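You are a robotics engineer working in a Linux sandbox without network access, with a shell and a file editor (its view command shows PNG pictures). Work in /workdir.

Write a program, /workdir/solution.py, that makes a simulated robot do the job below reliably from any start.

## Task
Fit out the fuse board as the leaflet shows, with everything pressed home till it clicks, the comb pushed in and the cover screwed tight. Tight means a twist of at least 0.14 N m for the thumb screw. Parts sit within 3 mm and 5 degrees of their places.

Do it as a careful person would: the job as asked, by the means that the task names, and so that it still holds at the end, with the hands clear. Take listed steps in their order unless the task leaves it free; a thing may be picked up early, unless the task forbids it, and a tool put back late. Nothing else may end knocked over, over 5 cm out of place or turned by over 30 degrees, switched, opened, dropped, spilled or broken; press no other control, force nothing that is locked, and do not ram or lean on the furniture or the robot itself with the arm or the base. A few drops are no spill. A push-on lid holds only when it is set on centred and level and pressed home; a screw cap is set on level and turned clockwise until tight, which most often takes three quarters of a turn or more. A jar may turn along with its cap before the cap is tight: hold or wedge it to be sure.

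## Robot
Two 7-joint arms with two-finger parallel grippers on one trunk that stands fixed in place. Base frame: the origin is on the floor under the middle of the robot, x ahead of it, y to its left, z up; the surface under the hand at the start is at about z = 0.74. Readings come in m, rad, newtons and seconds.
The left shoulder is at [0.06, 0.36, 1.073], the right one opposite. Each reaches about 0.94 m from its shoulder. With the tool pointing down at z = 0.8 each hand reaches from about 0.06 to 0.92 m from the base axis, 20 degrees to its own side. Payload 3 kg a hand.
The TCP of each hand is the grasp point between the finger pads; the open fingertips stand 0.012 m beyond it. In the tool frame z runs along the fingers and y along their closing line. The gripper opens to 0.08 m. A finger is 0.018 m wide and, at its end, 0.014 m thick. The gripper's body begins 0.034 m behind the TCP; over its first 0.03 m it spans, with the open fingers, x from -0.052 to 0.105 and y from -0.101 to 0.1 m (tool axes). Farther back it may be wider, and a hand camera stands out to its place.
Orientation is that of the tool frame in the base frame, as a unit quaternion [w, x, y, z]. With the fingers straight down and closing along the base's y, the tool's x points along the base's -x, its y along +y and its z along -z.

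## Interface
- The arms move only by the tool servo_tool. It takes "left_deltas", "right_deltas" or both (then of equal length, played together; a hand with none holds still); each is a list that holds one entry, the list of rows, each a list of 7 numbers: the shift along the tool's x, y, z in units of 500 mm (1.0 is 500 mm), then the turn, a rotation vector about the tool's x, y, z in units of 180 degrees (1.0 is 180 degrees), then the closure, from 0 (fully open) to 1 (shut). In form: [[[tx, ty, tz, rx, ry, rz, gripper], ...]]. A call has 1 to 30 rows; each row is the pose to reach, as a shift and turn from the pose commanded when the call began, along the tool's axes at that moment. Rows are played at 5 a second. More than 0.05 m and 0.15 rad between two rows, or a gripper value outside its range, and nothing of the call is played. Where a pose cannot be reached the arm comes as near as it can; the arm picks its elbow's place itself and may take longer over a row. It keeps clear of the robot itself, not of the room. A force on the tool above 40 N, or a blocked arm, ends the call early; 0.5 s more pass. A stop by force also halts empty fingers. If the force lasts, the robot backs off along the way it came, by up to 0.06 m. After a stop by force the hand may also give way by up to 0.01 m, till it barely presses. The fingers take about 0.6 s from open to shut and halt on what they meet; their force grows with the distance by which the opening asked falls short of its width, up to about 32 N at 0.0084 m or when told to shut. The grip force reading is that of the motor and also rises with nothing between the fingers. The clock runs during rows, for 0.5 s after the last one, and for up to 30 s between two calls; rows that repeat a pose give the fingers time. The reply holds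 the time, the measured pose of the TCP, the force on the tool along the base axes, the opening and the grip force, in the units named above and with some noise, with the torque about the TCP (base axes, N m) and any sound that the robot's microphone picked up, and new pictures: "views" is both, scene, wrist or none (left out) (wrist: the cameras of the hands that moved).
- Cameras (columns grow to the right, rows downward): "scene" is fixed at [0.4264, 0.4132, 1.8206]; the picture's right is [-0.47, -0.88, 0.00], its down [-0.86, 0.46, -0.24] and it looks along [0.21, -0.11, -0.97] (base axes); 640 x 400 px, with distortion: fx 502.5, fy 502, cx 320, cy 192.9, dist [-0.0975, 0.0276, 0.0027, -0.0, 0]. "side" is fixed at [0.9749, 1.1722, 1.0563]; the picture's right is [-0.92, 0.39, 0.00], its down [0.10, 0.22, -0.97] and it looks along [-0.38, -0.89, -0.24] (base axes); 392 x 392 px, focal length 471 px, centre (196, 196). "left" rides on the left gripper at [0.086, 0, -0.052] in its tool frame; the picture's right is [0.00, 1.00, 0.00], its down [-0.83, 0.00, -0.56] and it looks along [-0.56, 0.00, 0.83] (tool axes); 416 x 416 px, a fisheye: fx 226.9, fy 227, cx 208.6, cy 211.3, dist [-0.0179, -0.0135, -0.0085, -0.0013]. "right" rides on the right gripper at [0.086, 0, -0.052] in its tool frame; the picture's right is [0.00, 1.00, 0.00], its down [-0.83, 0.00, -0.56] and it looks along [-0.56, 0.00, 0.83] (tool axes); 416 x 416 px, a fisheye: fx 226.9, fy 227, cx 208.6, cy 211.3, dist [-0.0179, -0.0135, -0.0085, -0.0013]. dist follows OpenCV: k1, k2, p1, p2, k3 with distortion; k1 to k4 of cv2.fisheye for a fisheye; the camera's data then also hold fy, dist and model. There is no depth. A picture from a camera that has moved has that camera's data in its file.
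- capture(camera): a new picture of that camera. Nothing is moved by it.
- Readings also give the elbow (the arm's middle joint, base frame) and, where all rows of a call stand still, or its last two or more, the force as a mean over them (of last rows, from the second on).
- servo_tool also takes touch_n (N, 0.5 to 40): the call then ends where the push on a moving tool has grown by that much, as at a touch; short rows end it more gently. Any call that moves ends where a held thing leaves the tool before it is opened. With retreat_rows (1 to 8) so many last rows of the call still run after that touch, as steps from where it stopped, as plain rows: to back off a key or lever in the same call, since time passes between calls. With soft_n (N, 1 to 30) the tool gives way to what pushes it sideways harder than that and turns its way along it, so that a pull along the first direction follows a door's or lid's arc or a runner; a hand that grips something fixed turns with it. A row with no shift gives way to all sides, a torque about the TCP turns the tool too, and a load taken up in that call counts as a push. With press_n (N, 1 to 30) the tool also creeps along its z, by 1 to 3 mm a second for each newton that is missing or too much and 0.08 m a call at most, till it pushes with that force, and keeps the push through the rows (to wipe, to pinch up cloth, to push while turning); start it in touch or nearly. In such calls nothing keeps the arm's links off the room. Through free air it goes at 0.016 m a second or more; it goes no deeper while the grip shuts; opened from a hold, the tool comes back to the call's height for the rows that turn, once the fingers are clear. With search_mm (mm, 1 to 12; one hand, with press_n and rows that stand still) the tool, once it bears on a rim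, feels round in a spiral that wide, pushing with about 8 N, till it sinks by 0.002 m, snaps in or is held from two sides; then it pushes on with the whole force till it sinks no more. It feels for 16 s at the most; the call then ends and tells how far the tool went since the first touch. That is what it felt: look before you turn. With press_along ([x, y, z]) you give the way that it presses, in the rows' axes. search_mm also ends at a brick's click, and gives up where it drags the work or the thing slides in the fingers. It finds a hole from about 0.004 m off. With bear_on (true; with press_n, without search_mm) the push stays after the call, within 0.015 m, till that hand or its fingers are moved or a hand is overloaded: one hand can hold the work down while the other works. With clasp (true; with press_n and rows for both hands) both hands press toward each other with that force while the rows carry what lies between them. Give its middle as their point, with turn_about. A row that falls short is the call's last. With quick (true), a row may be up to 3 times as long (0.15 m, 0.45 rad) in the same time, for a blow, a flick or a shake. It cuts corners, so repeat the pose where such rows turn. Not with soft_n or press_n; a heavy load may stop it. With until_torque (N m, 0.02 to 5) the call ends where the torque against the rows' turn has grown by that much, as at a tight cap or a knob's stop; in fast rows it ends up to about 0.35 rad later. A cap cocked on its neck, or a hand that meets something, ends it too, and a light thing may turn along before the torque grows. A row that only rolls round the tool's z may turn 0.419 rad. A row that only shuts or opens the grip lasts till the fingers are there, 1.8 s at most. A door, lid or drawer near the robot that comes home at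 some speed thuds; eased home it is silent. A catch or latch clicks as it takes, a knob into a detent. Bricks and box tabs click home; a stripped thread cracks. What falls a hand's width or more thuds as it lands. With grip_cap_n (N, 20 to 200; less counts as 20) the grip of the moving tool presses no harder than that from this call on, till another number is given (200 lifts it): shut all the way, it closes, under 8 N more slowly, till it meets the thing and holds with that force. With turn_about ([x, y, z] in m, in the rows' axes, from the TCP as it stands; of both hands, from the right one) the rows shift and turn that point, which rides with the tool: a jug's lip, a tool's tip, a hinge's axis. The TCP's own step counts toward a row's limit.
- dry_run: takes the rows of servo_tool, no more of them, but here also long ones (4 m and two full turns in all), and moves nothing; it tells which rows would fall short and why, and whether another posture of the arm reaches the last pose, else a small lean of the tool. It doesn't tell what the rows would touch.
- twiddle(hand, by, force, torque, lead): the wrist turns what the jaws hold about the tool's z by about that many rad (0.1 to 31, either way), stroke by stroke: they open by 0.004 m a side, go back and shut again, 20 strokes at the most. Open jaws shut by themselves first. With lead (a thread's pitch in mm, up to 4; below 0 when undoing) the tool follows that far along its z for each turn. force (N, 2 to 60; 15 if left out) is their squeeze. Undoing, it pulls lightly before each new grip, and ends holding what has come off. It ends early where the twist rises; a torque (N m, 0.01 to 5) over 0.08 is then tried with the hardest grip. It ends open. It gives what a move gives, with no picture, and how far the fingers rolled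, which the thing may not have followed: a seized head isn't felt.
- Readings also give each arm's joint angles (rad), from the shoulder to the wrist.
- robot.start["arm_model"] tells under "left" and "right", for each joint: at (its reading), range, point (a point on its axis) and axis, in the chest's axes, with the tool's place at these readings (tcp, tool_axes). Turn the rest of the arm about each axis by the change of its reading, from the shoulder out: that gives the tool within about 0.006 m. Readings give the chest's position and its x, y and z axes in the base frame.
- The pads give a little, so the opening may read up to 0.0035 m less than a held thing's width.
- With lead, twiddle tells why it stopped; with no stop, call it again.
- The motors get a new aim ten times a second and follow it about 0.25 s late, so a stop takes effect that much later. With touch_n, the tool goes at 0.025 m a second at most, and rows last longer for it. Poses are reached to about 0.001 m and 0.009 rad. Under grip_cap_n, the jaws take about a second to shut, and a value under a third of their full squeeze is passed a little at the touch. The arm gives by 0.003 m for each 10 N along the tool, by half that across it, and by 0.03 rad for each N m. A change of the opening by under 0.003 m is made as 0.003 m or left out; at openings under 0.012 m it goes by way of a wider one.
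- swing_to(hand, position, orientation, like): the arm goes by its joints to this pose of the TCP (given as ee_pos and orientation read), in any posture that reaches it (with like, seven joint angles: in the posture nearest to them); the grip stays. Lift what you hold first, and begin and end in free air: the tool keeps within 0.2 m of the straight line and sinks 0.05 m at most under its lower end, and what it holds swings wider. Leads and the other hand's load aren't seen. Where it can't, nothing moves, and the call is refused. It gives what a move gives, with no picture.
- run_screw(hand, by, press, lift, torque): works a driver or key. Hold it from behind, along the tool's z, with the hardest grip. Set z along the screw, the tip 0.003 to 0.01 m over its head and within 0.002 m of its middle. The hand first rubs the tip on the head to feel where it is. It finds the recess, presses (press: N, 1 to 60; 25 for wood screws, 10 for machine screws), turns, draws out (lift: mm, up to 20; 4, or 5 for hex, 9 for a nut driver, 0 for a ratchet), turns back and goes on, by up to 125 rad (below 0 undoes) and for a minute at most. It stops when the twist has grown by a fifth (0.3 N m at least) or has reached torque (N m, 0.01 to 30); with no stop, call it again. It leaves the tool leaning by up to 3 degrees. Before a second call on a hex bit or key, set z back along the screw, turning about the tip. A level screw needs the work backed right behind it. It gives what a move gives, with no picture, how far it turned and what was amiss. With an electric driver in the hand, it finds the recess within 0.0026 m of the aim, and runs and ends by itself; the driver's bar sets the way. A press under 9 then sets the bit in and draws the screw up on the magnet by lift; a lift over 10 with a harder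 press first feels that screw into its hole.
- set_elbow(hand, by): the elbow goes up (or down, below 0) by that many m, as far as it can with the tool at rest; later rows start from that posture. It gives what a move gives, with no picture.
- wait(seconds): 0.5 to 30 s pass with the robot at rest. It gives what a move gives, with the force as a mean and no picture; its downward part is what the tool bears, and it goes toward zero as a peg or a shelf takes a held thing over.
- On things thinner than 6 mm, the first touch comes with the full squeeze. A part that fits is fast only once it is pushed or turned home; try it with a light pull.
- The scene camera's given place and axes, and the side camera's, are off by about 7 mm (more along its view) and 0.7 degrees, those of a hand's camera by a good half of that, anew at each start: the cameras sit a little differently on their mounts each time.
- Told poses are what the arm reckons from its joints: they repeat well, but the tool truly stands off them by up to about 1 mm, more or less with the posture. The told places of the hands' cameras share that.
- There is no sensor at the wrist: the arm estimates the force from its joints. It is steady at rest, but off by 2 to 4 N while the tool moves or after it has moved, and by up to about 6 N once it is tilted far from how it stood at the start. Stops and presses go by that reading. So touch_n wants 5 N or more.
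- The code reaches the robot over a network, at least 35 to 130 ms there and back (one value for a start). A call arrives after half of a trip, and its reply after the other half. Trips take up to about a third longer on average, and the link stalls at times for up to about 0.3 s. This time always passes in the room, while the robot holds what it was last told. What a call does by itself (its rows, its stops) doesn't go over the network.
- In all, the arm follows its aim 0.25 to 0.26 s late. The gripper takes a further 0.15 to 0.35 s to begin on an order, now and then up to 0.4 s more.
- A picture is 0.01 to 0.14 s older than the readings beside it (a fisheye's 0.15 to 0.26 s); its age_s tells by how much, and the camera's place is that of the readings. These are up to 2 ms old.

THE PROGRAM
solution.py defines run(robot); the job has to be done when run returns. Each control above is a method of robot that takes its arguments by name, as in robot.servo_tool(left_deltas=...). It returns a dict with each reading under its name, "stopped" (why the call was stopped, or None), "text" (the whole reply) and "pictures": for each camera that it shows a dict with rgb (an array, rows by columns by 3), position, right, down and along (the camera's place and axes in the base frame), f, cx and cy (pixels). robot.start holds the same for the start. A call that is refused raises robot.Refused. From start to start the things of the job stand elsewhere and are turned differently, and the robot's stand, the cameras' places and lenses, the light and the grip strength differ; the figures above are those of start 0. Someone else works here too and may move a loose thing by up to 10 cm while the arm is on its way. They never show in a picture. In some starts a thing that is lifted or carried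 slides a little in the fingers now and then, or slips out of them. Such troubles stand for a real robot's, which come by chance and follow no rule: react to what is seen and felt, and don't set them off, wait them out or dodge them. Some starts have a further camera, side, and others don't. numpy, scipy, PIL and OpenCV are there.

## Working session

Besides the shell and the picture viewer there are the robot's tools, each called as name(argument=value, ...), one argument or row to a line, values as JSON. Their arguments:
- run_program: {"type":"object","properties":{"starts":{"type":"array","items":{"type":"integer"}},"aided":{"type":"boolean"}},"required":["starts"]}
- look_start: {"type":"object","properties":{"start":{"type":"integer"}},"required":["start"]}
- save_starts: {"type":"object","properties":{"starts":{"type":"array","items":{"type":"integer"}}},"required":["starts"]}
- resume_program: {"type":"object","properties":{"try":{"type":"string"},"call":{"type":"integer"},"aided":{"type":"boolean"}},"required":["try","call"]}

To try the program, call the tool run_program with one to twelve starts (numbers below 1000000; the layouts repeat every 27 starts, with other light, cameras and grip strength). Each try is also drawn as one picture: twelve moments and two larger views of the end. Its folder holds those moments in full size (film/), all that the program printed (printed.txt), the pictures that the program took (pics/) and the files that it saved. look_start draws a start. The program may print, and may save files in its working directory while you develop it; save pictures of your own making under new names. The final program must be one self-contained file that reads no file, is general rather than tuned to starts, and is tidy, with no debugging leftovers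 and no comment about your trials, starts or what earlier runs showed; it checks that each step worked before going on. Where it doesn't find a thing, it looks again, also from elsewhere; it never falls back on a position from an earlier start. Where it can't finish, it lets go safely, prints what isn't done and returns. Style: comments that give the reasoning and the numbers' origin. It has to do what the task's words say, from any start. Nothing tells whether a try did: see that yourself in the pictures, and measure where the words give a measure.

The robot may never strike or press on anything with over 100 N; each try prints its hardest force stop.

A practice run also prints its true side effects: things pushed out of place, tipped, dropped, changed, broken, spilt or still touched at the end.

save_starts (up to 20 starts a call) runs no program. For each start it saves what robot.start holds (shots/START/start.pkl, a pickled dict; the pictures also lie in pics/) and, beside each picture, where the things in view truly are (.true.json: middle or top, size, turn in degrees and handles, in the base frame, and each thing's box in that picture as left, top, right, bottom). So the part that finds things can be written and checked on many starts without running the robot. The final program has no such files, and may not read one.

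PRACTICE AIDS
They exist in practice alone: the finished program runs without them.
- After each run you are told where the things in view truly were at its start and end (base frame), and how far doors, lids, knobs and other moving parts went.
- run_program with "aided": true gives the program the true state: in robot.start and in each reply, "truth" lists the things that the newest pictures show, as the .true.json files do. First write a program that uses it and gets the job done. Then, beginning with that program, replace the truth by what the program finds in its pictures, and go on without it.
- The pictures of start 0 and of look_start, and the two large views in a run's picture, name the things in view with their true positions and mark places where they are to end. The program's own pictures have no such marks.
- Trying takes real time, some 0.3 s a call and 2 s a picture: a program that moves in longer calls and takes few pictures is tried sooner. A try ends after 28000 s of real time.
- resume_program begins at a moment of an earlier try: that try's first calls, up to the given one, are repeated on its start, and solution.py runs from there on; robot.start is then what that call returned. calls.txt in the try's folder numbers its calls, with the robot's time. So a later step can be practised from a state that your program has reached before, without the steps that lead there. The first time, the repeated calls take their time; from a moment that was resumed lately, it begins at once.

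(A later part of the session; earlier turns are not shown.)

View /tmp/a.png

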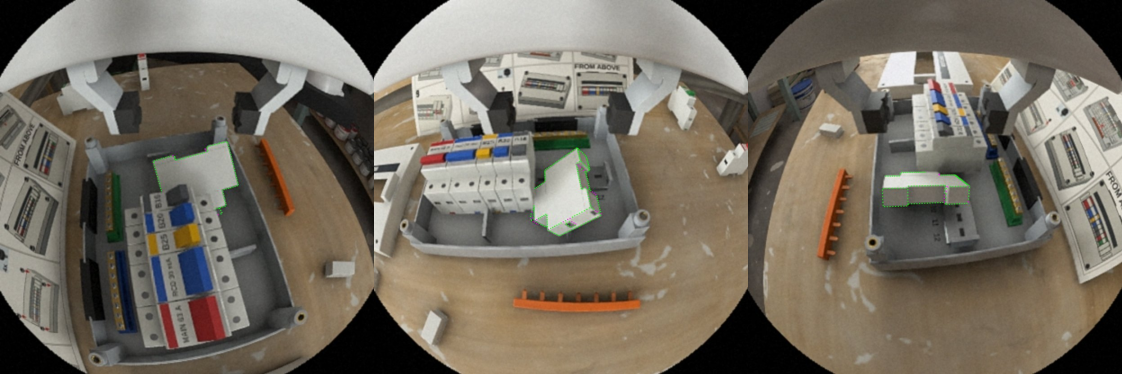

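```bash
cd /workdir && ls && wc -l src/*.py && cat src/10_geometry.py src/20_shapes.py
```

```text
dev
pics
runs
shots
solution.py
src
start0
    67 src/10_geometry.py
   215 src/20_shapes.py
   116 src/30_parts.py
   218 src/40_camera.py
   296 src/50_search.py
   139 src/60_arm.py
   211 src/65_kit.py
   293 src/70_scene.py
   166 src/75_plan.py
   391 src/80_job.py
  2112 total
import collections
import contextlib
import functools
import itertools
import re

import cv2
import numpy as np
from scipy import ndimage
from scipy.spatial.transform import Rotation

MM = 1e-3
DEG = np.pi / 180
UP = np.array([0.0, 0.0, 1.0])
BENCH = 0.74  # height of the bench top, from the task


# --------------------------------------------------------------------------------------
# Poses: 4 x 4 matrices, in metres.
# --------------------------------------------------------------------------------------

def pose(position=(0, 0, 0), turn=(0, 0, 0)):
    """A pose from a position and a rotation vector or matrix."""
    T = np.eye(4)
    T[:3, :3] = turn if np.ndim(turn) == 2 else Rotation.from_rotvec(turn).as_matrix()
    T[:3, 3] = position
    return T


def shift(x=0.0, y=0.0, z=0.0):
    return pose((x, y, z))


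def spin(x=0.0, y=0.0, z=0.0):
    return pose(turn=(x, y, z))


def inverse(T):
    return pose(-T[:3, :3].T @ T[:3, 3], T[:3, :3].T)


def apply(T, points):
    return np.asarray(points) @ T[:3, :3].T + T[:3, 3]


def turn_of(T):
    return Rotation.from_matrix(T[:3, :3]).as_rotvec()


def heading(T):
    return np.arctan2(T[1, 0], T[0, 0])


def wrap(angle):
    return (angle + np.pi) % (2 * np.pi) - np.pi


def apart(A, B):
    """Distance and angle between two poses."""
    D = inverse(A) @ B
    return np.linalg.norm(D[:3, 3]), np.linalg.norm(turn_of(D))


def unit(v):
    return v / (np.linalg.norm(v, axis=-1, keepdims=True) + 1e-12)


# --------------------------------------------------------------------------------------
# Shapes: unions of painted convex solids, given in millimetres.
# --------------------------------------------------------------------------------------

# Median RGB of each material in the hand camera's pictures, once the bench's wood is scaled
# to its value here, and the spread of its warmth, greenness and brightness (see `tint`).
PAINTS = {
    "wood": ((120, 103, 80), (0.07, 0.025, 0.35)),
    "white": ((180, 181, 174), (0.05, 0.020, 0.33)),
    "case": ((103, 105, 106), (0.04, 0.020, 0.33)),
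    "steel": ((89, 91, 90), (0.04, 0.020, 0.25)),
    "grey": ((71, 73, 75), (0.05, 0.020, 0.20)),
    "black": ((33, 33, 32), (0.09, 0.030, 0.28)),
    "blue": ((38, 67, 128), (0.35, 0.070, 0.30)),
    "green": ((44, 99, 59), (0.18, 0.180, 0.30)),
    "red": ((137, 40, 41), (0.25, 0.140, 0.28)),
    "yellow": ((171, 128, 26), (0.45, 0.180, 0.28)),
    "orange": ((182, 85, 28), (0.30, 0.100, 0.30)),
    "copper": ((96, 55, 31), (0.20, 0.050, 0.35)),
    "brass": ((94, 81, 56), (0.28, 0.090, 0.33)),
    "block": ((118, 86, 58), (0.08, 0.030, 0.30)),
}
PAINT = {name: i for i, name in enumerate(PAINTS)}
RGB, SPREAD = (np.array(column, np.float32) for column in zip(*PAINTS.values()))
LOG_RGB = np.log(RGB + 10)
NOTHING = -1


def prism(outline, axis, low, high, paint, sharp=True):
    """A convex counter-clockwise outline drawn out along an axis (0, 1 or 2).

    The outline is in the two axes that follow that axis. Without `sharp`, the outline stands
    for a round one, whose lengthwise edges only count where they form the silhouette.
    """
    a = np.asarray(outline, float) * MM
    b = np.roll(a, -1, 0)
    order = np.argsort([(axis + 1) % 3, (axis + 2) % 3, axis])

    def lift(flat, level):
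        return np.c_[flat, np.full(len(flat), level)][:, order]

    side = unit(np.c_[b[:, 1] - a[:, 1], a[:, 0] - b[:, 0]])
    normals = np.r_[lift(side, 0), [-np.eye(3)[axis], np.eye(3)[axis]]]
    offsets = np.r_[(side * a).sum(1), -low * MM, high * MM]
    starts = np.r_[lift(a, low * MM), lift(a, high * MM), lift(a, low * MM)]
    ends = np.r_[lift(b, low * MM), lift(b, high * MM), lift(a, high * MM)]
    if not sharp:
        starts, ends = starts[:-len(a)], ends[:-len(a)]
    return normals, offsets, starts, ends, PAINT[paint]


def block(xs, ys, zs, paint):
    (x0, x1), (y0, y1) = sorted(xs), sorted(ys)
    return prism([(x0, y0), (x1, y0), (x1, y1), (x0, y1)], 2, zs[0], zs[1], paint)


def disc(x, y, radius, zs, paint, sides=12):
    turns = (np.arange(sides) + 0.5) * 2 * np.pi / sides
    outline = (x, y) + radius / np.cos(np.pi / sides) * np.c_[np.cos(turns), np.sin(turns)]
    return prism(outline, 2, zs[0], zs[1], paint, sharp=False)


def shifted(solid, step):
    normals, offsets, starts, ends, paint = solid
    return normals, offsets + normals @ step, starts + step, ends + step, paint


def span(middle, width):
    return middle - width / 2, middle + width / 2


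def inlay(level):
    """Heights of a thin solid that only repaints the face at this level."""
    return level - 0.5, level + 0.01


class Shape:
    """Convex solids with points along the edges of their union. Later solids repaint.

    `mark` is the paint that tells the shape from others of the same form.
    """

    def __init__(self, solids, step=3.0, mark=None):
        self.solids, self.mark = solids, PAINT.get(mark)
        self.paints = np.array([s[4] for s in solids])
        # Solids with equally many faces are worked on together.
        sizes = np.array([len(s[1]) for s in solids])
        self.groups = [(members, *(np.array([solids[i][k] for i in members], np.float32) for k in (0, 1)))
                       for members in (np.flatnonzero(sizes == size) for size in np.unique(sizes))]
        starts = np.concatenate([s[2] for s in solids])
        ends = np.concatenate([s[3] for s in solids])
        self.corners = starts
        self.low, self.high = starts.min(0), starts.max(0)
        self.middle = (self.low + self.high) / 2
        self.radius = np.linalg.norm(self.high - self.middle)

        lengths = np.linalg.norm(ends - starts, axis=1)
        counts = np.where(lengths < 0.8 * MM, 0, np.maximum(1, lengths // (step * MM))).astype(int)
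        edge = np.repeat(np.arange(len(counts)), counts)
        share = np.concatenate([(np.arange(n) + 0.5) / n for n in counts if n])
        points = starts[edge] + (ends - starts)[edge] * share[:, None]
        along = unit(ends - starts)[edge]
        # A true edge has air beside it, and either a crease or a change of paint.
        u = unit(np.cross(along, (0.31, 0.57, 0.76)))
        v = np.cross(along, u)
        ring = np.array([self.paint_at(points + 0.15 * MM * (np.cos(t) * u + np.sin(t) * v))
                         for t in np.arange(12) * np.pi / 6])
        air = (ring == NOTHING).sum(0)
        mixed = ring.max(0) != np.where(ring == NOTHING, 99, ring).min(0)
        keep = np.flatnonzero((air > 0) & ((abs(air - 6) > 1) | mixed))
        self.points, self.along = points[keep], along[keep]

    def skin(self):
        """Points all over the outside, their paints, and the sides from which they show."""
        found = []
        step = np.clip(self.radius / 25, 1 * MM, 4 * MM)
        for axis, side in itertools.product(range(3), (-1, 1)):
            ranges = [np.arange(a + step / 2, b, step) for a, b in zip(self.low, self.high)]
            ranges[axis] = self.middle[axis:axis + 1]
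            facing = side * np.eye(3)[axis]
            eye = self.middle + 5 * facing
            rays = unit(np.stack(np.meshgrid(*ranges), -1).reshape(-1, 3) - eye)
            depth, paint = self.cast(eye, rays)
            hit = paint != NOTHING
            found.append((eye + rays[hit] * depth[hit, None], paint[hit], np.tile(facing, (hit.sum(), 1))))
        order = np.random.default_rng(0).permutation(sum(len(f[0]) for f in found))
        return [np.concatenate(column)[order] for column in zip(*found)]

    def distances(self, points):
        """A lower bound of each point's distance from each solid; below zero inside it."""
        points = np.ascontiguousarray(points.T, np.float32)
        result = np.empty((len(self.solids), points.shape[1]), np.float32)
        for members, normals, offsets in self.groups:
            result[members] = (normals @ points - offsets[..., None]).max(1)
        return result

    def paint_at(self, points):
        """The paint at each point (in the shape's frame), NOTHING in the air."""
        inside = self.distances(points)[::-1] <= 0
        return np.where(inside.any(0), self.paints[::-1][inside.argmax(0)], NOTHING)

    def cast(self, origin, rays):
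        """Depth and paint of the first solid that each ray meets (in the shape's frame)."""
        rays = np.ascontiguousarray(rays.T, np.float32)
        nearness, paints = np.zeros(rays.shape[1], np.float32), np.full(rays.shape[1], NOTHING)
        for normals, offsets, _, _, paint in self.solids:
            # In terms of 1 / depth, a ray is inside a solid from the last face that looks at
            # the origin to the first one that does not.
            room = offsets - normals @ origin + 1e-9
            slopes = np.float32(normals / room[:, None]) @ rays
            enter, leave = slopes[room < 0].min(0, initial=1e4), slopes[room > 0].max(0, initial=0)
            wins = np.flatnonzero(enter > np.maximum(leave, nearness))
            nearness[wins], paints[wins] = enter[wins], paint
        return np.where(nearness > 0, 1 / (nearness + 1e-9), np.inf), paints


def cast(things, origin, rays):
    """Depth, paint and index of the nearest of several (shape, pose) along each ray."""
    depth = np.full(len(rays), np.inf)
    paint = np.full(len(rays), NOTHING)
    owner = np.full(len(rays), -1)
    for i, (shape, T) in enumerate(things):
        to_middle = apply(T, shape.middle) - origin
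        tangent = to_middle @ to_middle - shape.radius ** 2
        near = np.flatnonzero(rays @ to_middle > (np.sqrt(tangent) if tangent > 0 else -np.inf))
        if len(near):
            d, p = shape.cast(apply(inverse(T), origin), rays[near] @ T[:3, :3])
            wins = d < depth[near]
            near = near[wins]
            depth[near], paint[near], owner[near] = d[wins], p[wins], i
    return depth, paint, owner


class Relief:
    """The heights of several (shape, pose) over the bench, each grown sideways by a gap.

    The hand comes down and goes up along the vertical, so this map tells where it has room.
    """

    STEP = 0.5 * MM
    LOW, SIZE = np.array([-0.2, -0.7]), 4000  # two metres square, well past the arm's reach

    def __init__(self, things, gap):
        self.heights = np.zeros((self.SIZE, self.SIZE), np.float32)
        slabs = [slab for shape, T in things for solid in shape.solids for slab in self.slabs(solid, T)]
        for top, points in sorted(slabs, key=lambda slab: slab[0]):
            outline = cv2.convexHull(np.rint((points[:, :2] - self.LOW) / self.STEP).astype(np.int32))
            cv2.fillConvexPoly(self.heights, outline, top - BENCH)
            cv2.polylines(self.heights, [outline], True, top - BENCH, round(2 * gap / self.STEP))

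    @staticmethod
    def slabs(solid, T):
        """(height, corners) of a solid: in one piece if its top is level, else in steps of 2 mm."""
        a, b = apply(T, solid[2]), apply(T, solid[3])
        if (solid[0] @ T[2, :3]).max() > 0.999:
            yield a[:, 2].max(), a
            return
        for level in np.arange(a[:, 2].min(), a[:, 2].max(), 2 * MM):
            share = np.clip((level - a[:, 2:]) / (b[:, 2:] - a[:, 2:] + 1e-12), 0, 1)
            points = np.r_[a, a + share * (b - a)]
            yield min(level + 2 * MM, a[:, 2].max()), points[points[:, 2] > level - 1e-6]

    def cells(self, offsets):
        return np.rint(offsets[:, :2] / self.STEP).astype(np.int32) @ (1, self.SIZE)

    def at(self, places):
        return self.heights.take(self.cells(places[:, :2] - self.LOW), mode="clip")

    def headroom(self, shape, axes, places):
        """For a shape with these axes at each of the places: how far it is above the relief."""
        points, _, facing = shape.skin
        points = np.r_[points[facing @ axes[2] < -0.1], shape.points, shape.corners] @ axes.T
        below = self.heights.take(self.cells(places[:, :2] - self.LOW)[:, None] + self.cells(points), mode="clip")
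        return (np.float32(points[:, 2]) - below).min(1) + places[:, 2] - BENCH
```

```bash
cd /workdir && cat src/50_search.py src/60_arm.py
```

```text
# --------------------------------------------------------------------------------------
# Finding things. A pose is good when it explains pixels that the known things do not.
# --------------------------------------------------------------------------------------

EDGE = len(PAINTS)  # an edge in the picture is treated like one more paint
FACES = [spin(), spin(x=np.pi), spin(x=np.pi / 2), spin(x=-np.pi / 2), spin(y=np.pi / 2), spin(y=-np.pi / 2)]


def slants(count=90):
    """Turns that bring evenly spread sides of a thing to the top (a Fibonacci spiral)."""
    return [spin(y=np.arccos(1 - 2 * (k + 0.5) / count)) @ spin(z=2.39996 * k) for k in range(count)]


def balance(camera, views):
    """Sets the camera's gains so that the bench's wood, the warmest third of the room, looks usual."""
    rgb = np.concatenate([v.smooth[v.sight()[::2, ::2].ravel() > 1][::3] for v in views])
    colour = tint(rgb)
    lit = colour[:, 2] > np.percentile(colour[:, 2], 25)
    warm = lit & (colour[:, 0] > np.percentile(colour[lit, 0], 65))
    for _ in range(4):
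        warm = (abs(colour - np.median(colour[warm], 0)) < (0.08, 0.04, 0.5)).all(1)
    # From high up the hand shades the bench less, and the wood looks a tenth brighter.
    camera.gain = 1.1 * RGB[PAINT["wood"]] / np.median(rgb[warm], 0)


class Layer:
    """One view on the coarse grid, with what the known things should look like in it."""

    def __init__(self, view):
        self.view, self.pose = view, view.pose
        self.eye = self.pose[:3, 3]
        self.rays = view.camera.grid_rays @ self.pose[:3, :3].T
        self.match = view.match()
        self.edges = view.edginess()
        self.sight = view.sight()[::2, ::2].ravel()
        self.depth = (self.eye[2] - BENCH + 4 * MM) / np.maximum(-self.rays[:, 2], 1e-3)
        self.explained = self.match[PAINT["wood"]].copy()

    def explain(self, shape, T):
        depth, paint, _ = cast([(shape, T)], self.eye, self.rays)
        near = np.flatnonzero(depth < self.depth)
        self.depth[near], self.explained[near] = depth[near], self.match[paint[near], near]
        # The thing's own edges are no sign of another thing.
        index, distance = self.lookup(apply(T, shape.points))
        known = np.zeros((self.view.camera.coarse,) * 2, np.uint8)
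        known.flat[index[distance < self.depth[index] + 6 * MM]] = 1
        self.edges = self.edges * (1 - 0.8 * cv2.dilate(known, np.ones((3, 3))).ravel())

    def lookup(self, points):
        """The coarse pixel of each point, and its distance: endless where it is out of sight."""
        camera = self.view.camera
        local = apply(inverse(self.pose).astype(np.float32), points)
        pixels = np.clip(camera.pixels(local) / 2 + 0.5, 0, camera.coarse - 1).astype(np.int32)
        index = pixels[..., 1] * camera.coarse + pixels[..., 0]
        distance = np.sqrt(np.einsum("...k,...k", local, local))
        return index, np.where(distance < self.sight[index], distance, np.inf)

    def news(self, paint):
        """How much better this paint explains each pixel than the known things do."""
        return self.edges if paint == EDGE else self.match[paint] - 0.7 * self.explained


class Bench:
    """A map of the bench top around the box: where the pictures show wood at its height."""

    STEP, SIZE = 10 * MM, 120

    def __init__(self, search, box):
        size = self.SIZE, self.SIZE
        self.low = box[:2, 3] - self.STEP * self.SIZE / 2
        cells = np.indices(size).reshape(2, -1).T * self.STEP + self.low
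        self.points = np.c_[cells, np.full(len(cells), BENCH)]
        wood, bright_wood, seen = np.zeros((3, len(cells)))
        for layer in search.layers:
            index, distance = layer.lookup(self.points)
            shows = distance < np.minimum(layer.depth[index], 0.8)
            # Parts of the floor have the wood's hue, but only half its brightness.
            bright = (tint(layer.view.smooth[index] * layer.view.camera.gain)[:, 2] - 4.2) / 0.3
            wood += shows * layer.match[PAINT["wood"], index]
            bright_wood += shows * layer.match[PAINT["wood"], index] * bright.clip(0, 1)
            seen += shows
        wood, bright_wood, seen = (a.reshape(size) for a in (wood, bright_wood, seen))
        slopes = np.stack(np.gradient(bright_wood / (seen + 1e-9)), -1) * ndimage.binary_erosion(seen)[..., None]

        def edge(bearing):
            """The line across this bearing where the wood ends most clearly: for how many cells, and how far off."""
            outward = spin(z=bearing * DEG)[:2, 0]
            lines = np.rint((cells - box[:2, 3]) @ outward / self.STEP).astype(int).clip(0)
            drops = np.convolve(np.bincount(lines, -slopes.reshape(-1, 2) @ outward), (0.5, 1, 0.5), "same")
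            drops[:15] = 0  # nearer than the box's corners
            return (drops.max(), drops.argmax() * self.STEP) if drops.max() > 15 else (0, 1)

        # The top is a rectangle; a side that shows no edge runs on out of reach.
        edges = np.array([edge(bearing) for bearing in range(360)]).reshape(4, 90, 2)
        yaw = edges[..., 0].sum(0).argmax()
        ahead, behind = edges[:, yaw, 1].reshape(2, 2)
        self.frame = shift(*box[:3, 3]) @ spin(z=yaw * DEG) @ shift(*(ahead - behind) / 2)
        self.halves = (ahead + behind) / 2
        # What the known things hide is bare once they are gone. Closing takes out splashes of paint.
        bare = ndimage.binary_closing(wood >= 0.55 * seen, iterations=2)
        self.room = np.minimum(ndimage.distance_transform_edt(bare).ravel() * self.STEP, self.margin(self.points))

    def margin(self, points):
        """How far inside the bench's edge each point is."""
        offsets = (points[..., :2] - self.frame[:2, 3]) @ self.frame[:2, :2]
        return (self.halves - abs(offsets)).min(-1)


class Search:
    """Looks for things in a set of pictures, given the (shape, pose) of those already known."""

    def __init__(self, views, known=()):
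        self.layers = [Layer(view) for view in views]
        self.known = []
        for shape, T in known:
            self.explain(shape, T)

    def explain(self, shape, T):
        self.known.append((shape, T))
        for layer in self.layers:
            layer.explain(shape, T)

    def nearest(self, shape, T, count=5):
        """The layers that show most of this shape from closest by."""
        points = apply(T, shape.skin[0][:30])
        nearness = np.array([np.mean(1 / layer.lookup(points)[1]) for layer in self.layers])
        return [self.layers[i] for i in np.argsort(-nearness)[:count] if nearness[i] > 0.7]

    def shows(self, shape, T):
        """Whether at least two of the pictures have a good part of this shape in plain view."""
        points = apply(T, shape.skin[0][:100])
        lookups = [(layer, *layer.lookup(points)) for layer in self.layers]
        return sum(np.mean(distance < np.minimum(layer.depth[index], 0.45)) > 0.6
                   for layer, index, distance in lookups) > 1

    def set_region(self, middle, reach, height, step):
        """Lays a grid of voxels over a square of the bench, and notes where each one shows."""
        self.low, self.step = np.array([*(middle[:2] - reach), BENCH]), step
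        self.counts = np.ceil(np.array([2 * reach, 2 * reach, height]) / step).astype(int)
        voxels = np.indices(self.counts[::-1], np.float32).reshape(3, -1)[::-1].T * step + self.low
        self.shown = []
        for layer in self.layers:
            index, distance = layer.lookup(voxels.astype(np.float32))
            seen = np.flatnonzero(distance < 0.65).astype(np.int32)
            self.shown.append((seen, index[seen].astype(np.uint16), distance[seen].astype(np.float32)))

    def volumes(self, paints):
        """Per paint, the news at each voxel: the mean over the views, near ones counting more."""
        sums = np.zeros((len(paints), self.counts.prod()), np.float32)
        total = np.full(self.counts.prod(), 0.5, np.float32)
        for layer, (seen, index, distance) in zip(self.layers, self.shown):
            weight = (distance < layer.depth[index] + self.step) / distance
            total[seen] += weight
            for row, paint in zip(sums, paints):
                row[seen] += weight * layer.news(paint)[index]
        return dict(zip(paints, (sums / total).reshape(-1, *self.counts[::-1])))

    def template(self, shape, slant):
        """(paint, weight of each point, points about the shape's middle) for a slanted shape."""
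        points, paints, facing = shape.skin
        shows = facing @ slant[2, :3] > -0.5
        shares = np.bincount(paints[shows]) / shows.sum()
        weights = np.sqrt(shares) * (shares > 0.01)
        groups = [(p, weights[p] / weights.sum(), points[shows & (paints == p)][:int(15 + 50 * shares[p])])
                  for p in np.flatnonzero(weights)]
        # Without air around it, a shape would fit anywhere inside a larger thing of its colour.
        around = shape.points + 2.5 * self.step * unit((shape.points - shape.middle))
        around = around[shape.distances(around).min(0) > self.step]
        groups += [(shares.argmax(), -0.6, around[::len(around) // 50 + 1]),
                   (EDGE, 0.4, shape.points[::len(shape.points) // 50 + 1])]
        return [(p, w / len(points), (points - shape.middle) @ slant[:3, :3].T) for p, w, points in groups]

    def guesses(self, shape, slants, levels, allowed, count, crowd):
        """The best few poses by the voxels' news, for all turns about the vertical."""
        step, found = self.step, []
        templates = [self.template(shape, slant) for slant in slants]
        volumes = self.volumes(sorted({group[0] for template in templates for group in template}))
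        pad = int(np.linalg.norm(shape.high - shape.middle) / step) + 3
        padded = {p: np.pad(v, ((0, 2 * pad + levels), (pad, pad), (pad, pad))) for p, v in volumes.items()}
        nx, ny, _ = self.counts
        xs, ys = np.meshgrid(*(self.low[k] + step * np.arange(self.counts[k]) for k in (0, 1)))
        forbidden = np.where(allowed(np.dstack([xs, ys])), 0, -9).astype(np.float32)
        turns = 18 if len(slants) > 10 else int(np.clip(4 * shape.radius / step, 24, 72))
        for slant, template in zip(slants, templates):
            height = -((shape.corners - shape.middle) @ slant[2, :3]).min()
            for yaw in np.arange(turns) * 2 * np.pi / turns:
                turn = spin(z=yaw)
                score = np.tile(forbidden, (levels, 1, 1))
                for paint, weight, points in template:
                    cells = np.rint((apply(turn, points) + height * UP) / step).astype(int) + (pad, pad, 0)
                    score += weight * sum(padded[paint][z:z + levels, y:y + ny, x:x + nx]
                                          for x, y, z in np.maximum(cells, 0).tolist())
                for _ in range(4):
                    z, y, x = np.unravel_index(score.argmax(), score.shape)
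                    middle = self.low + step * np.array([x, y, z]) + height * UP
                    found.append((score[z, y, x], shift(*middle) @ turn @ slant @ shift(*-shape.middle)))
                    score[:, max(y - pad // 2, 0):y + pad // 2 + 1, max(x - pad // 2, 0):x + pad // 2 + 1] = -9
        # No single place may take up all the guesses, and nothing hangs in the air.
        chosen, middles = [], np.zeros((0, 3))
        below = Relief(self.known if levels > 1 else [], step)
        for _, T in sorted(found, key=lambda f: -f[0]):
            middle = apply(T, shape.middle)
            if (len(chosen) < count and (np.linalg.norm(middles - middle, axis=1) < shape.radius).sum() < count / crowd
                    and below.headroom(shape, T[:3, :3], T[None, :3, 3])[0] < 2.5 * step):
                chosen.append(T)
                middles = np.r_[middles, [middle]]
        return chosen

    def colour_gain(self, shape, T):
        """How much of its outline the shape explains anew, and whether its mark fits (0 to 1).

        Small coloured patches tell the parts apart, so they count for more than their area.
        """
        gains, areas = np.zeros((2, len(PAINTS)))
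        marked, marks, surroundings = 0.4 * 2, 2, [np.zeros(4)]
        main = np.bincount(shape.skin[1]).argmax()
        for layer in self.nearest(shape, T):
            depth, paint, _ = cast([(shape, T)], layer.eye, layer.rays)
            covered = np.flatnonzero(depth < layer.sight)
            shown = covered[depth[covered] < layer.depth[covered] + 2 * MM]
            match = layer.match[paint[shown], shown]
            weight = depth[shown]
            areas += np.bincount(paint[covered], depth[covered], len(PAINTS))
            gains += np.bincount(paint[shown], weight * (match - 0.7 * layer.explained[shown]), len(PAINTS))
            # A narrow strip of the mark's colour is blurred into its neighbours, and counts for little.
            inner = cv2.blur(np.float32(paint == shape.mark).reshape(layer.view.camera.coarse, -1), (3, 3)).ravel()[shown] ** 4
            marked, marks = marked + inner @ match, marks + inner.sum()
            outline = (depth < layer.sight).reshape(layer.view.camera.coarse, -1).astype(np.uint8)
            ring = (cv2.dilate(outline, np.ones((7, 7))) > cv2.dilate(outline, np.ones((3, 3)))).ravel()
            ring = np.flatnonzero(ring & (layer.sight > 1))
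            surroundings.append(np.maximum(layer.match[main, ring] - layer.explained[ring], 0))
        weights = np.sqrt(areas) + 1e-9
        gain = (gains / weights).sum() / weights.sum() - 0.7 * np.concatenate(surroundings).mean()
        return gain, min(1, marked / marks / 0.4)

    def edge_support(self, shape, T):
        """The share of the shape's visible edges that the pictures show within a pixel."""
        supported, count = 0, 5
        for layer in self.nearest(shape, T):
            edges = Edges(layer.view, shape, T, self.known)
            if len(edges.points):
                offset, weight, _ = edges.measure(T, 2)
                supported += (weight * np.exp(-offset ** 2)).sum()
                count += len(weight)
        return supported / count

    def refine(self, shape, T, slack, reaches=(6, 4, 3, 2, 1.5)):
        views = [layer.view for layer in self.nearest(shape, T)]
        return fit(shape, T, views, self.known, slack, reaches=reaches)

    def polish(self, shape, T, axes, frame=None):
        """Shifts and turns the shape in ever smaller steps for as long as its colours fit better.

        The axes (0 to 2 shift, 3 to 5 turn) are those of `frame`, as in `fit`.
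        """
        best = np.prod(self.colour_gain(shape, T))
        for size in shape.radius * np.array([0.16, 0.08, 0.04, 0.02]):
            for axis, sign in itertools.product(axes * 2, (-1, 1)):
                change = np.eye(6)[axis] * sign * size
                for _ in range(4):
                    pivot = shift(*apply(T, shape.middle)) if frame is None else frame
                    moved = pivot @ pose(change[:3], change[3:] / shape.radius) @ inverse(pivot) @ T
                    gain = np.prod(self.colour_gain(shape, moved))
                    if gain <= best:
                        break
                    best, T = gain, moved
        return T

    def merit(self, shape, T):
        gain, marked = self.colour_gain(shape, T)
        return (gain + self.edge_support(shape, T)) * marked

    def relocate(self, shape, T):
        """The merit and the pose of a shape that is expected within a few millimetres of T."""
        near = self.refine(shape, T, LYING)
        if self.edge_support(shape, near) < 0.5:
            far = self.refine(shape, T, LYING, (16, 12, 9, 6, 4, 3, 2, 1.5))
            near = max(near, far, key=lambda X: self.edge_support(shape, X))
        return self.merit(shape, near), near

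    def find(self, shape, slants, allowed, levels=1):
        """The merit and the pose of the best place for this shape.

        With one level it lies on the bench; with more, it may be anywhere up to that many voxels above.
        """
        guesses = self.guesses(shape, slants, levels, allowed, 40 * min(levels, 3), 4 if levels == 1 else 2)
        guesses.sort(key=lambda T: -np.prod(self.colour_gain(shape, T)))
        slack, axes = (LYING, [0, 1, 5]) if levels == 1 else (LOOSE, [0, 1, 2, 3, 4, 5])
        fitted = [self.refine(shape, T, slack) for T in guesses[:4 * min(levels, 3)]]
        found = [(self.merit(shape, T), T) for T in fitted]
        if max(f[0] for f in found) < 1:
            fitted = [self.refine(shape, self.polish(shape, T, axes), slack) for T in guesses[:2]]
            found += [(self.merit(shape, T), T) for T in fitted]
        return max(found, key=lambda f: f[0])


# --------------------------------------------------------------------------------------
# The arms.
# --------------------------------------------------------------------------------------

DOWN = spin(y=np.pi)  # the tool with its fingers straight down and its camera toward -x


class Setback(Exception):
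    """A step did not go as planned. The job looks again and carries on from what it sees."""


class NoWay(Setback):
    """A pose cannot be reached, and the arm has not moved."""


class Arm:
    def __init__(self, robot, side):
        self.robot, self.side = robot, side
        model = robot.start["arm_model"][side]
        chest = pose(robot.start["chest position"], np.transpose(robot.start["chest axes"]))
        self.points = apply(chest, model["point"])
        self.axes = unit(np.array(model["axis"]) @ chest[:3, :3].T)
        self.zero = np.array(model["at"])
        self.limits = np.transpose(model["range"])
        self.zero_pose = chest @ pose(model["tcp"], np.transpose(model["tool_axes"]))
        self.closure = 0.0
        self.clicked = False  # a part has snapped in, and has not popped out again
        self.read(robot.start)

    def read(self, reply):
        def reading(name):
            return np.array(reply[f"{self.side}_{name}"])

        self.pose = pose(reading("ee_pos"), Rotation.from_quat(np.roll(reading("orientation"), -1)).as_matrix())
        self.joints, self.opening = reading("joint angles"), float(reading("opening"))
        for sound in re.findall("snap|pop", " ".join(re.findall("heard:.*", reply["text"]))):
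            self.clicked = sound == "snap"
        return reply["stopped"]

    def forward(self, joints):
        """The tool's pose, and a point and the direction of each joint's axis."""
        T, points, axes = np.eye(4), [], []
        turns = Rotation.from_rotvec(self.axes * (joints - self.zero)[:, None]).as_matrix()
        for point, axis, turn in zip(self.points, self.axes, turns):
            points.append(apply(T, point))
            axes.append(T[:3, :3] @ axis)
            T = T @ pose(point - turn @ point, turn)
        return T @ self.zero_pose, np.array(points), np.array(axes)

    def posture(self, goal):
        """Joint angles for this pose with the elbow up, or None if a joint nears its limit."""
        reach = goal[:2, 3] - self.points[0, :2]
        bearing = np.arctan2(reach[1], reach[0])
        sense = self.axes[0, 2]
        upright = Rotation.align_vectors([-UP], [goal[:3, 2]])[0].as_matrix() @ goal[:3, :3]
        middle = self.limits[:, 6].mean()
        roll = middle + wrap(sense * (bearing - heading(pose(turn=upright) @ DOWN)) - middle)
        joints = np.array([sense * bearing, 0.3, 0, 2.0, 0, 0.85, roll])
        for _ in range(25):
            T, points, axes = self.forward(joints)
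            error = np.r_[goal[:3, 3] - T[:3, 3], 0.3 * turn_of(goal @ inverse(T))]
            if abs(error).max() < 0.3 * MM:
                inside = (joints > self.limits[0] + 0.08) & (joints < self.limits[1] - 0.08)
                # Below 0.55 rad the elbow is nearly stretched, and the arm loses its reach.
                return joints if inside.all() and joints[3] > 0.55 else None
            rates = np.c_[np.cross(axes, T[:3, 3] - points), 0.3 * axes].T * (1, 1, 0.3, 1, 1, 1, 1)
            step = rates.T @ np.linalg.solve(rates @ rates.T + 1e-4 * np.eye(6), error) * (1, 1, 0.3, 1, 1, 1, 1)
            joints = joints + step / max(1, abs(step).max() / 0.4)
        return None

    def play(self, poses, **options):
        """Sends poses as rows, and returns why they stopped early, if they did.

        The rows count from the measured pose, which takes out any sag.
        """
        steps = [inverse(self.pose) @ T for T in poses]
        rows = [[*(D[:3, 3] / 0.5).tolist(), *(turn_of(D) / np.pi).tolist(), self.closure] for D in steps]
        stopped = self.read(self.robot.servo_tool(**{f"{self.side}_deltas": [rows]}, **options))
        if stopped and "left the tool" in stopped:
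            self.grip(0)  # gives the fingers the time to show that they are empty
            raise Setback("the part has slipped out of the fingers")
        return stopped

    def follow(self, poses, stride=0.04, **options):
        """Goes through the poses in straight lines, `stride` a row. Returns why it stopped early."""
        rows, last = [], self.pose
        for T in poses:
            turn = turn_of(T @ inverse(last))
            count = int(max(np.linalg.norm(T[:3, 3] - last[:3, 3]) / stride, np.linalg.norm(turn) / 0.13)) + 1
            for share in np.arange(1, count + 1) / count:
                rows.append(pose(last[:3, 3] + share * (T[:3, 3] - last[:3, 3]), (spin(*turn * share) @ last)[:3, :3]))
            last = T
        # The last pose is repeated so that the arm is at rest for readings and pictures. Calls
        # are kept to 20 rows: a row's turn, at most 0.13 rad each, cannot pass half a circle.
        rows.append(last)
        for first in range(0, len(rows), 20):
            stopped = self.play(rows[first:first + 20], **options)
            if stopped:
                return stopped
        return None

    def move(self, *poses, stride=0.04, **options):
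        """A move through free air, which has to arrive."""
        stopped = self.follow(poses, stride, **options)
        distance, angle = apart(self.pose, poses[-1])
        if stopped or distance > 6 * MM or angle > 4 * DEG:
            raise Setback(stopped or f"the {self.side} arm fell short")

    def set_opening(self, opening):
        """The fingers go to this opening during the next move."""
        self.closure = float(np.clip(1 - opening / 0.08, 0, 1))

    def grip(self, opening):
        self.set_opening(opening)
        self.play([self.pose] * 2)

    def press(self, force):
        """Pushes down that hard, and gives way sideways so that the work is not dragged along."""
        self.play([self.pose] * 8, press_n=force, press_along=(-self.pose[2, :3]).tolist(), soft_n=2)

    def feel_round(self, width):
        """Feels for the opening that a part bears beside, in a spiral of that many millimetres."""
        self.play([self.pose] * 2, press_n=8, press_along=(-self.pose[2, :3]).tolist(), search_mm=width)

    def twiddle(self, by, torque, pitch):
        """Turns a knob. Returns how far, and whether it came to a stop at that torque."""
        reply = self.robot.twiddle(hand=self.side, by=by, torque=torque, lead=pitch)
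        stopped = self.read(reply)
        self.set_opening(self.opening)
        return reply["fingers rolled"], "rose to the torque" in (stopped or "")

    def route(self, goal, joints):
        """Poses on the straight line to the goal, turned the way that the joints can follow."""
        count = int(max(apart(self.pose, goal)[0] / 0.039, abs(joints - self.joints).max() / 0.11)) + 1
        return [pose(self.pose[:3, 3] + share * (goal[:3, 3] - self.pose[:3, 3]),
                     self.forward(self.joints + share * (joints - self.joints))[0][:3, :3])
                for share in np.arange(1, count) / count] + [goal]
```

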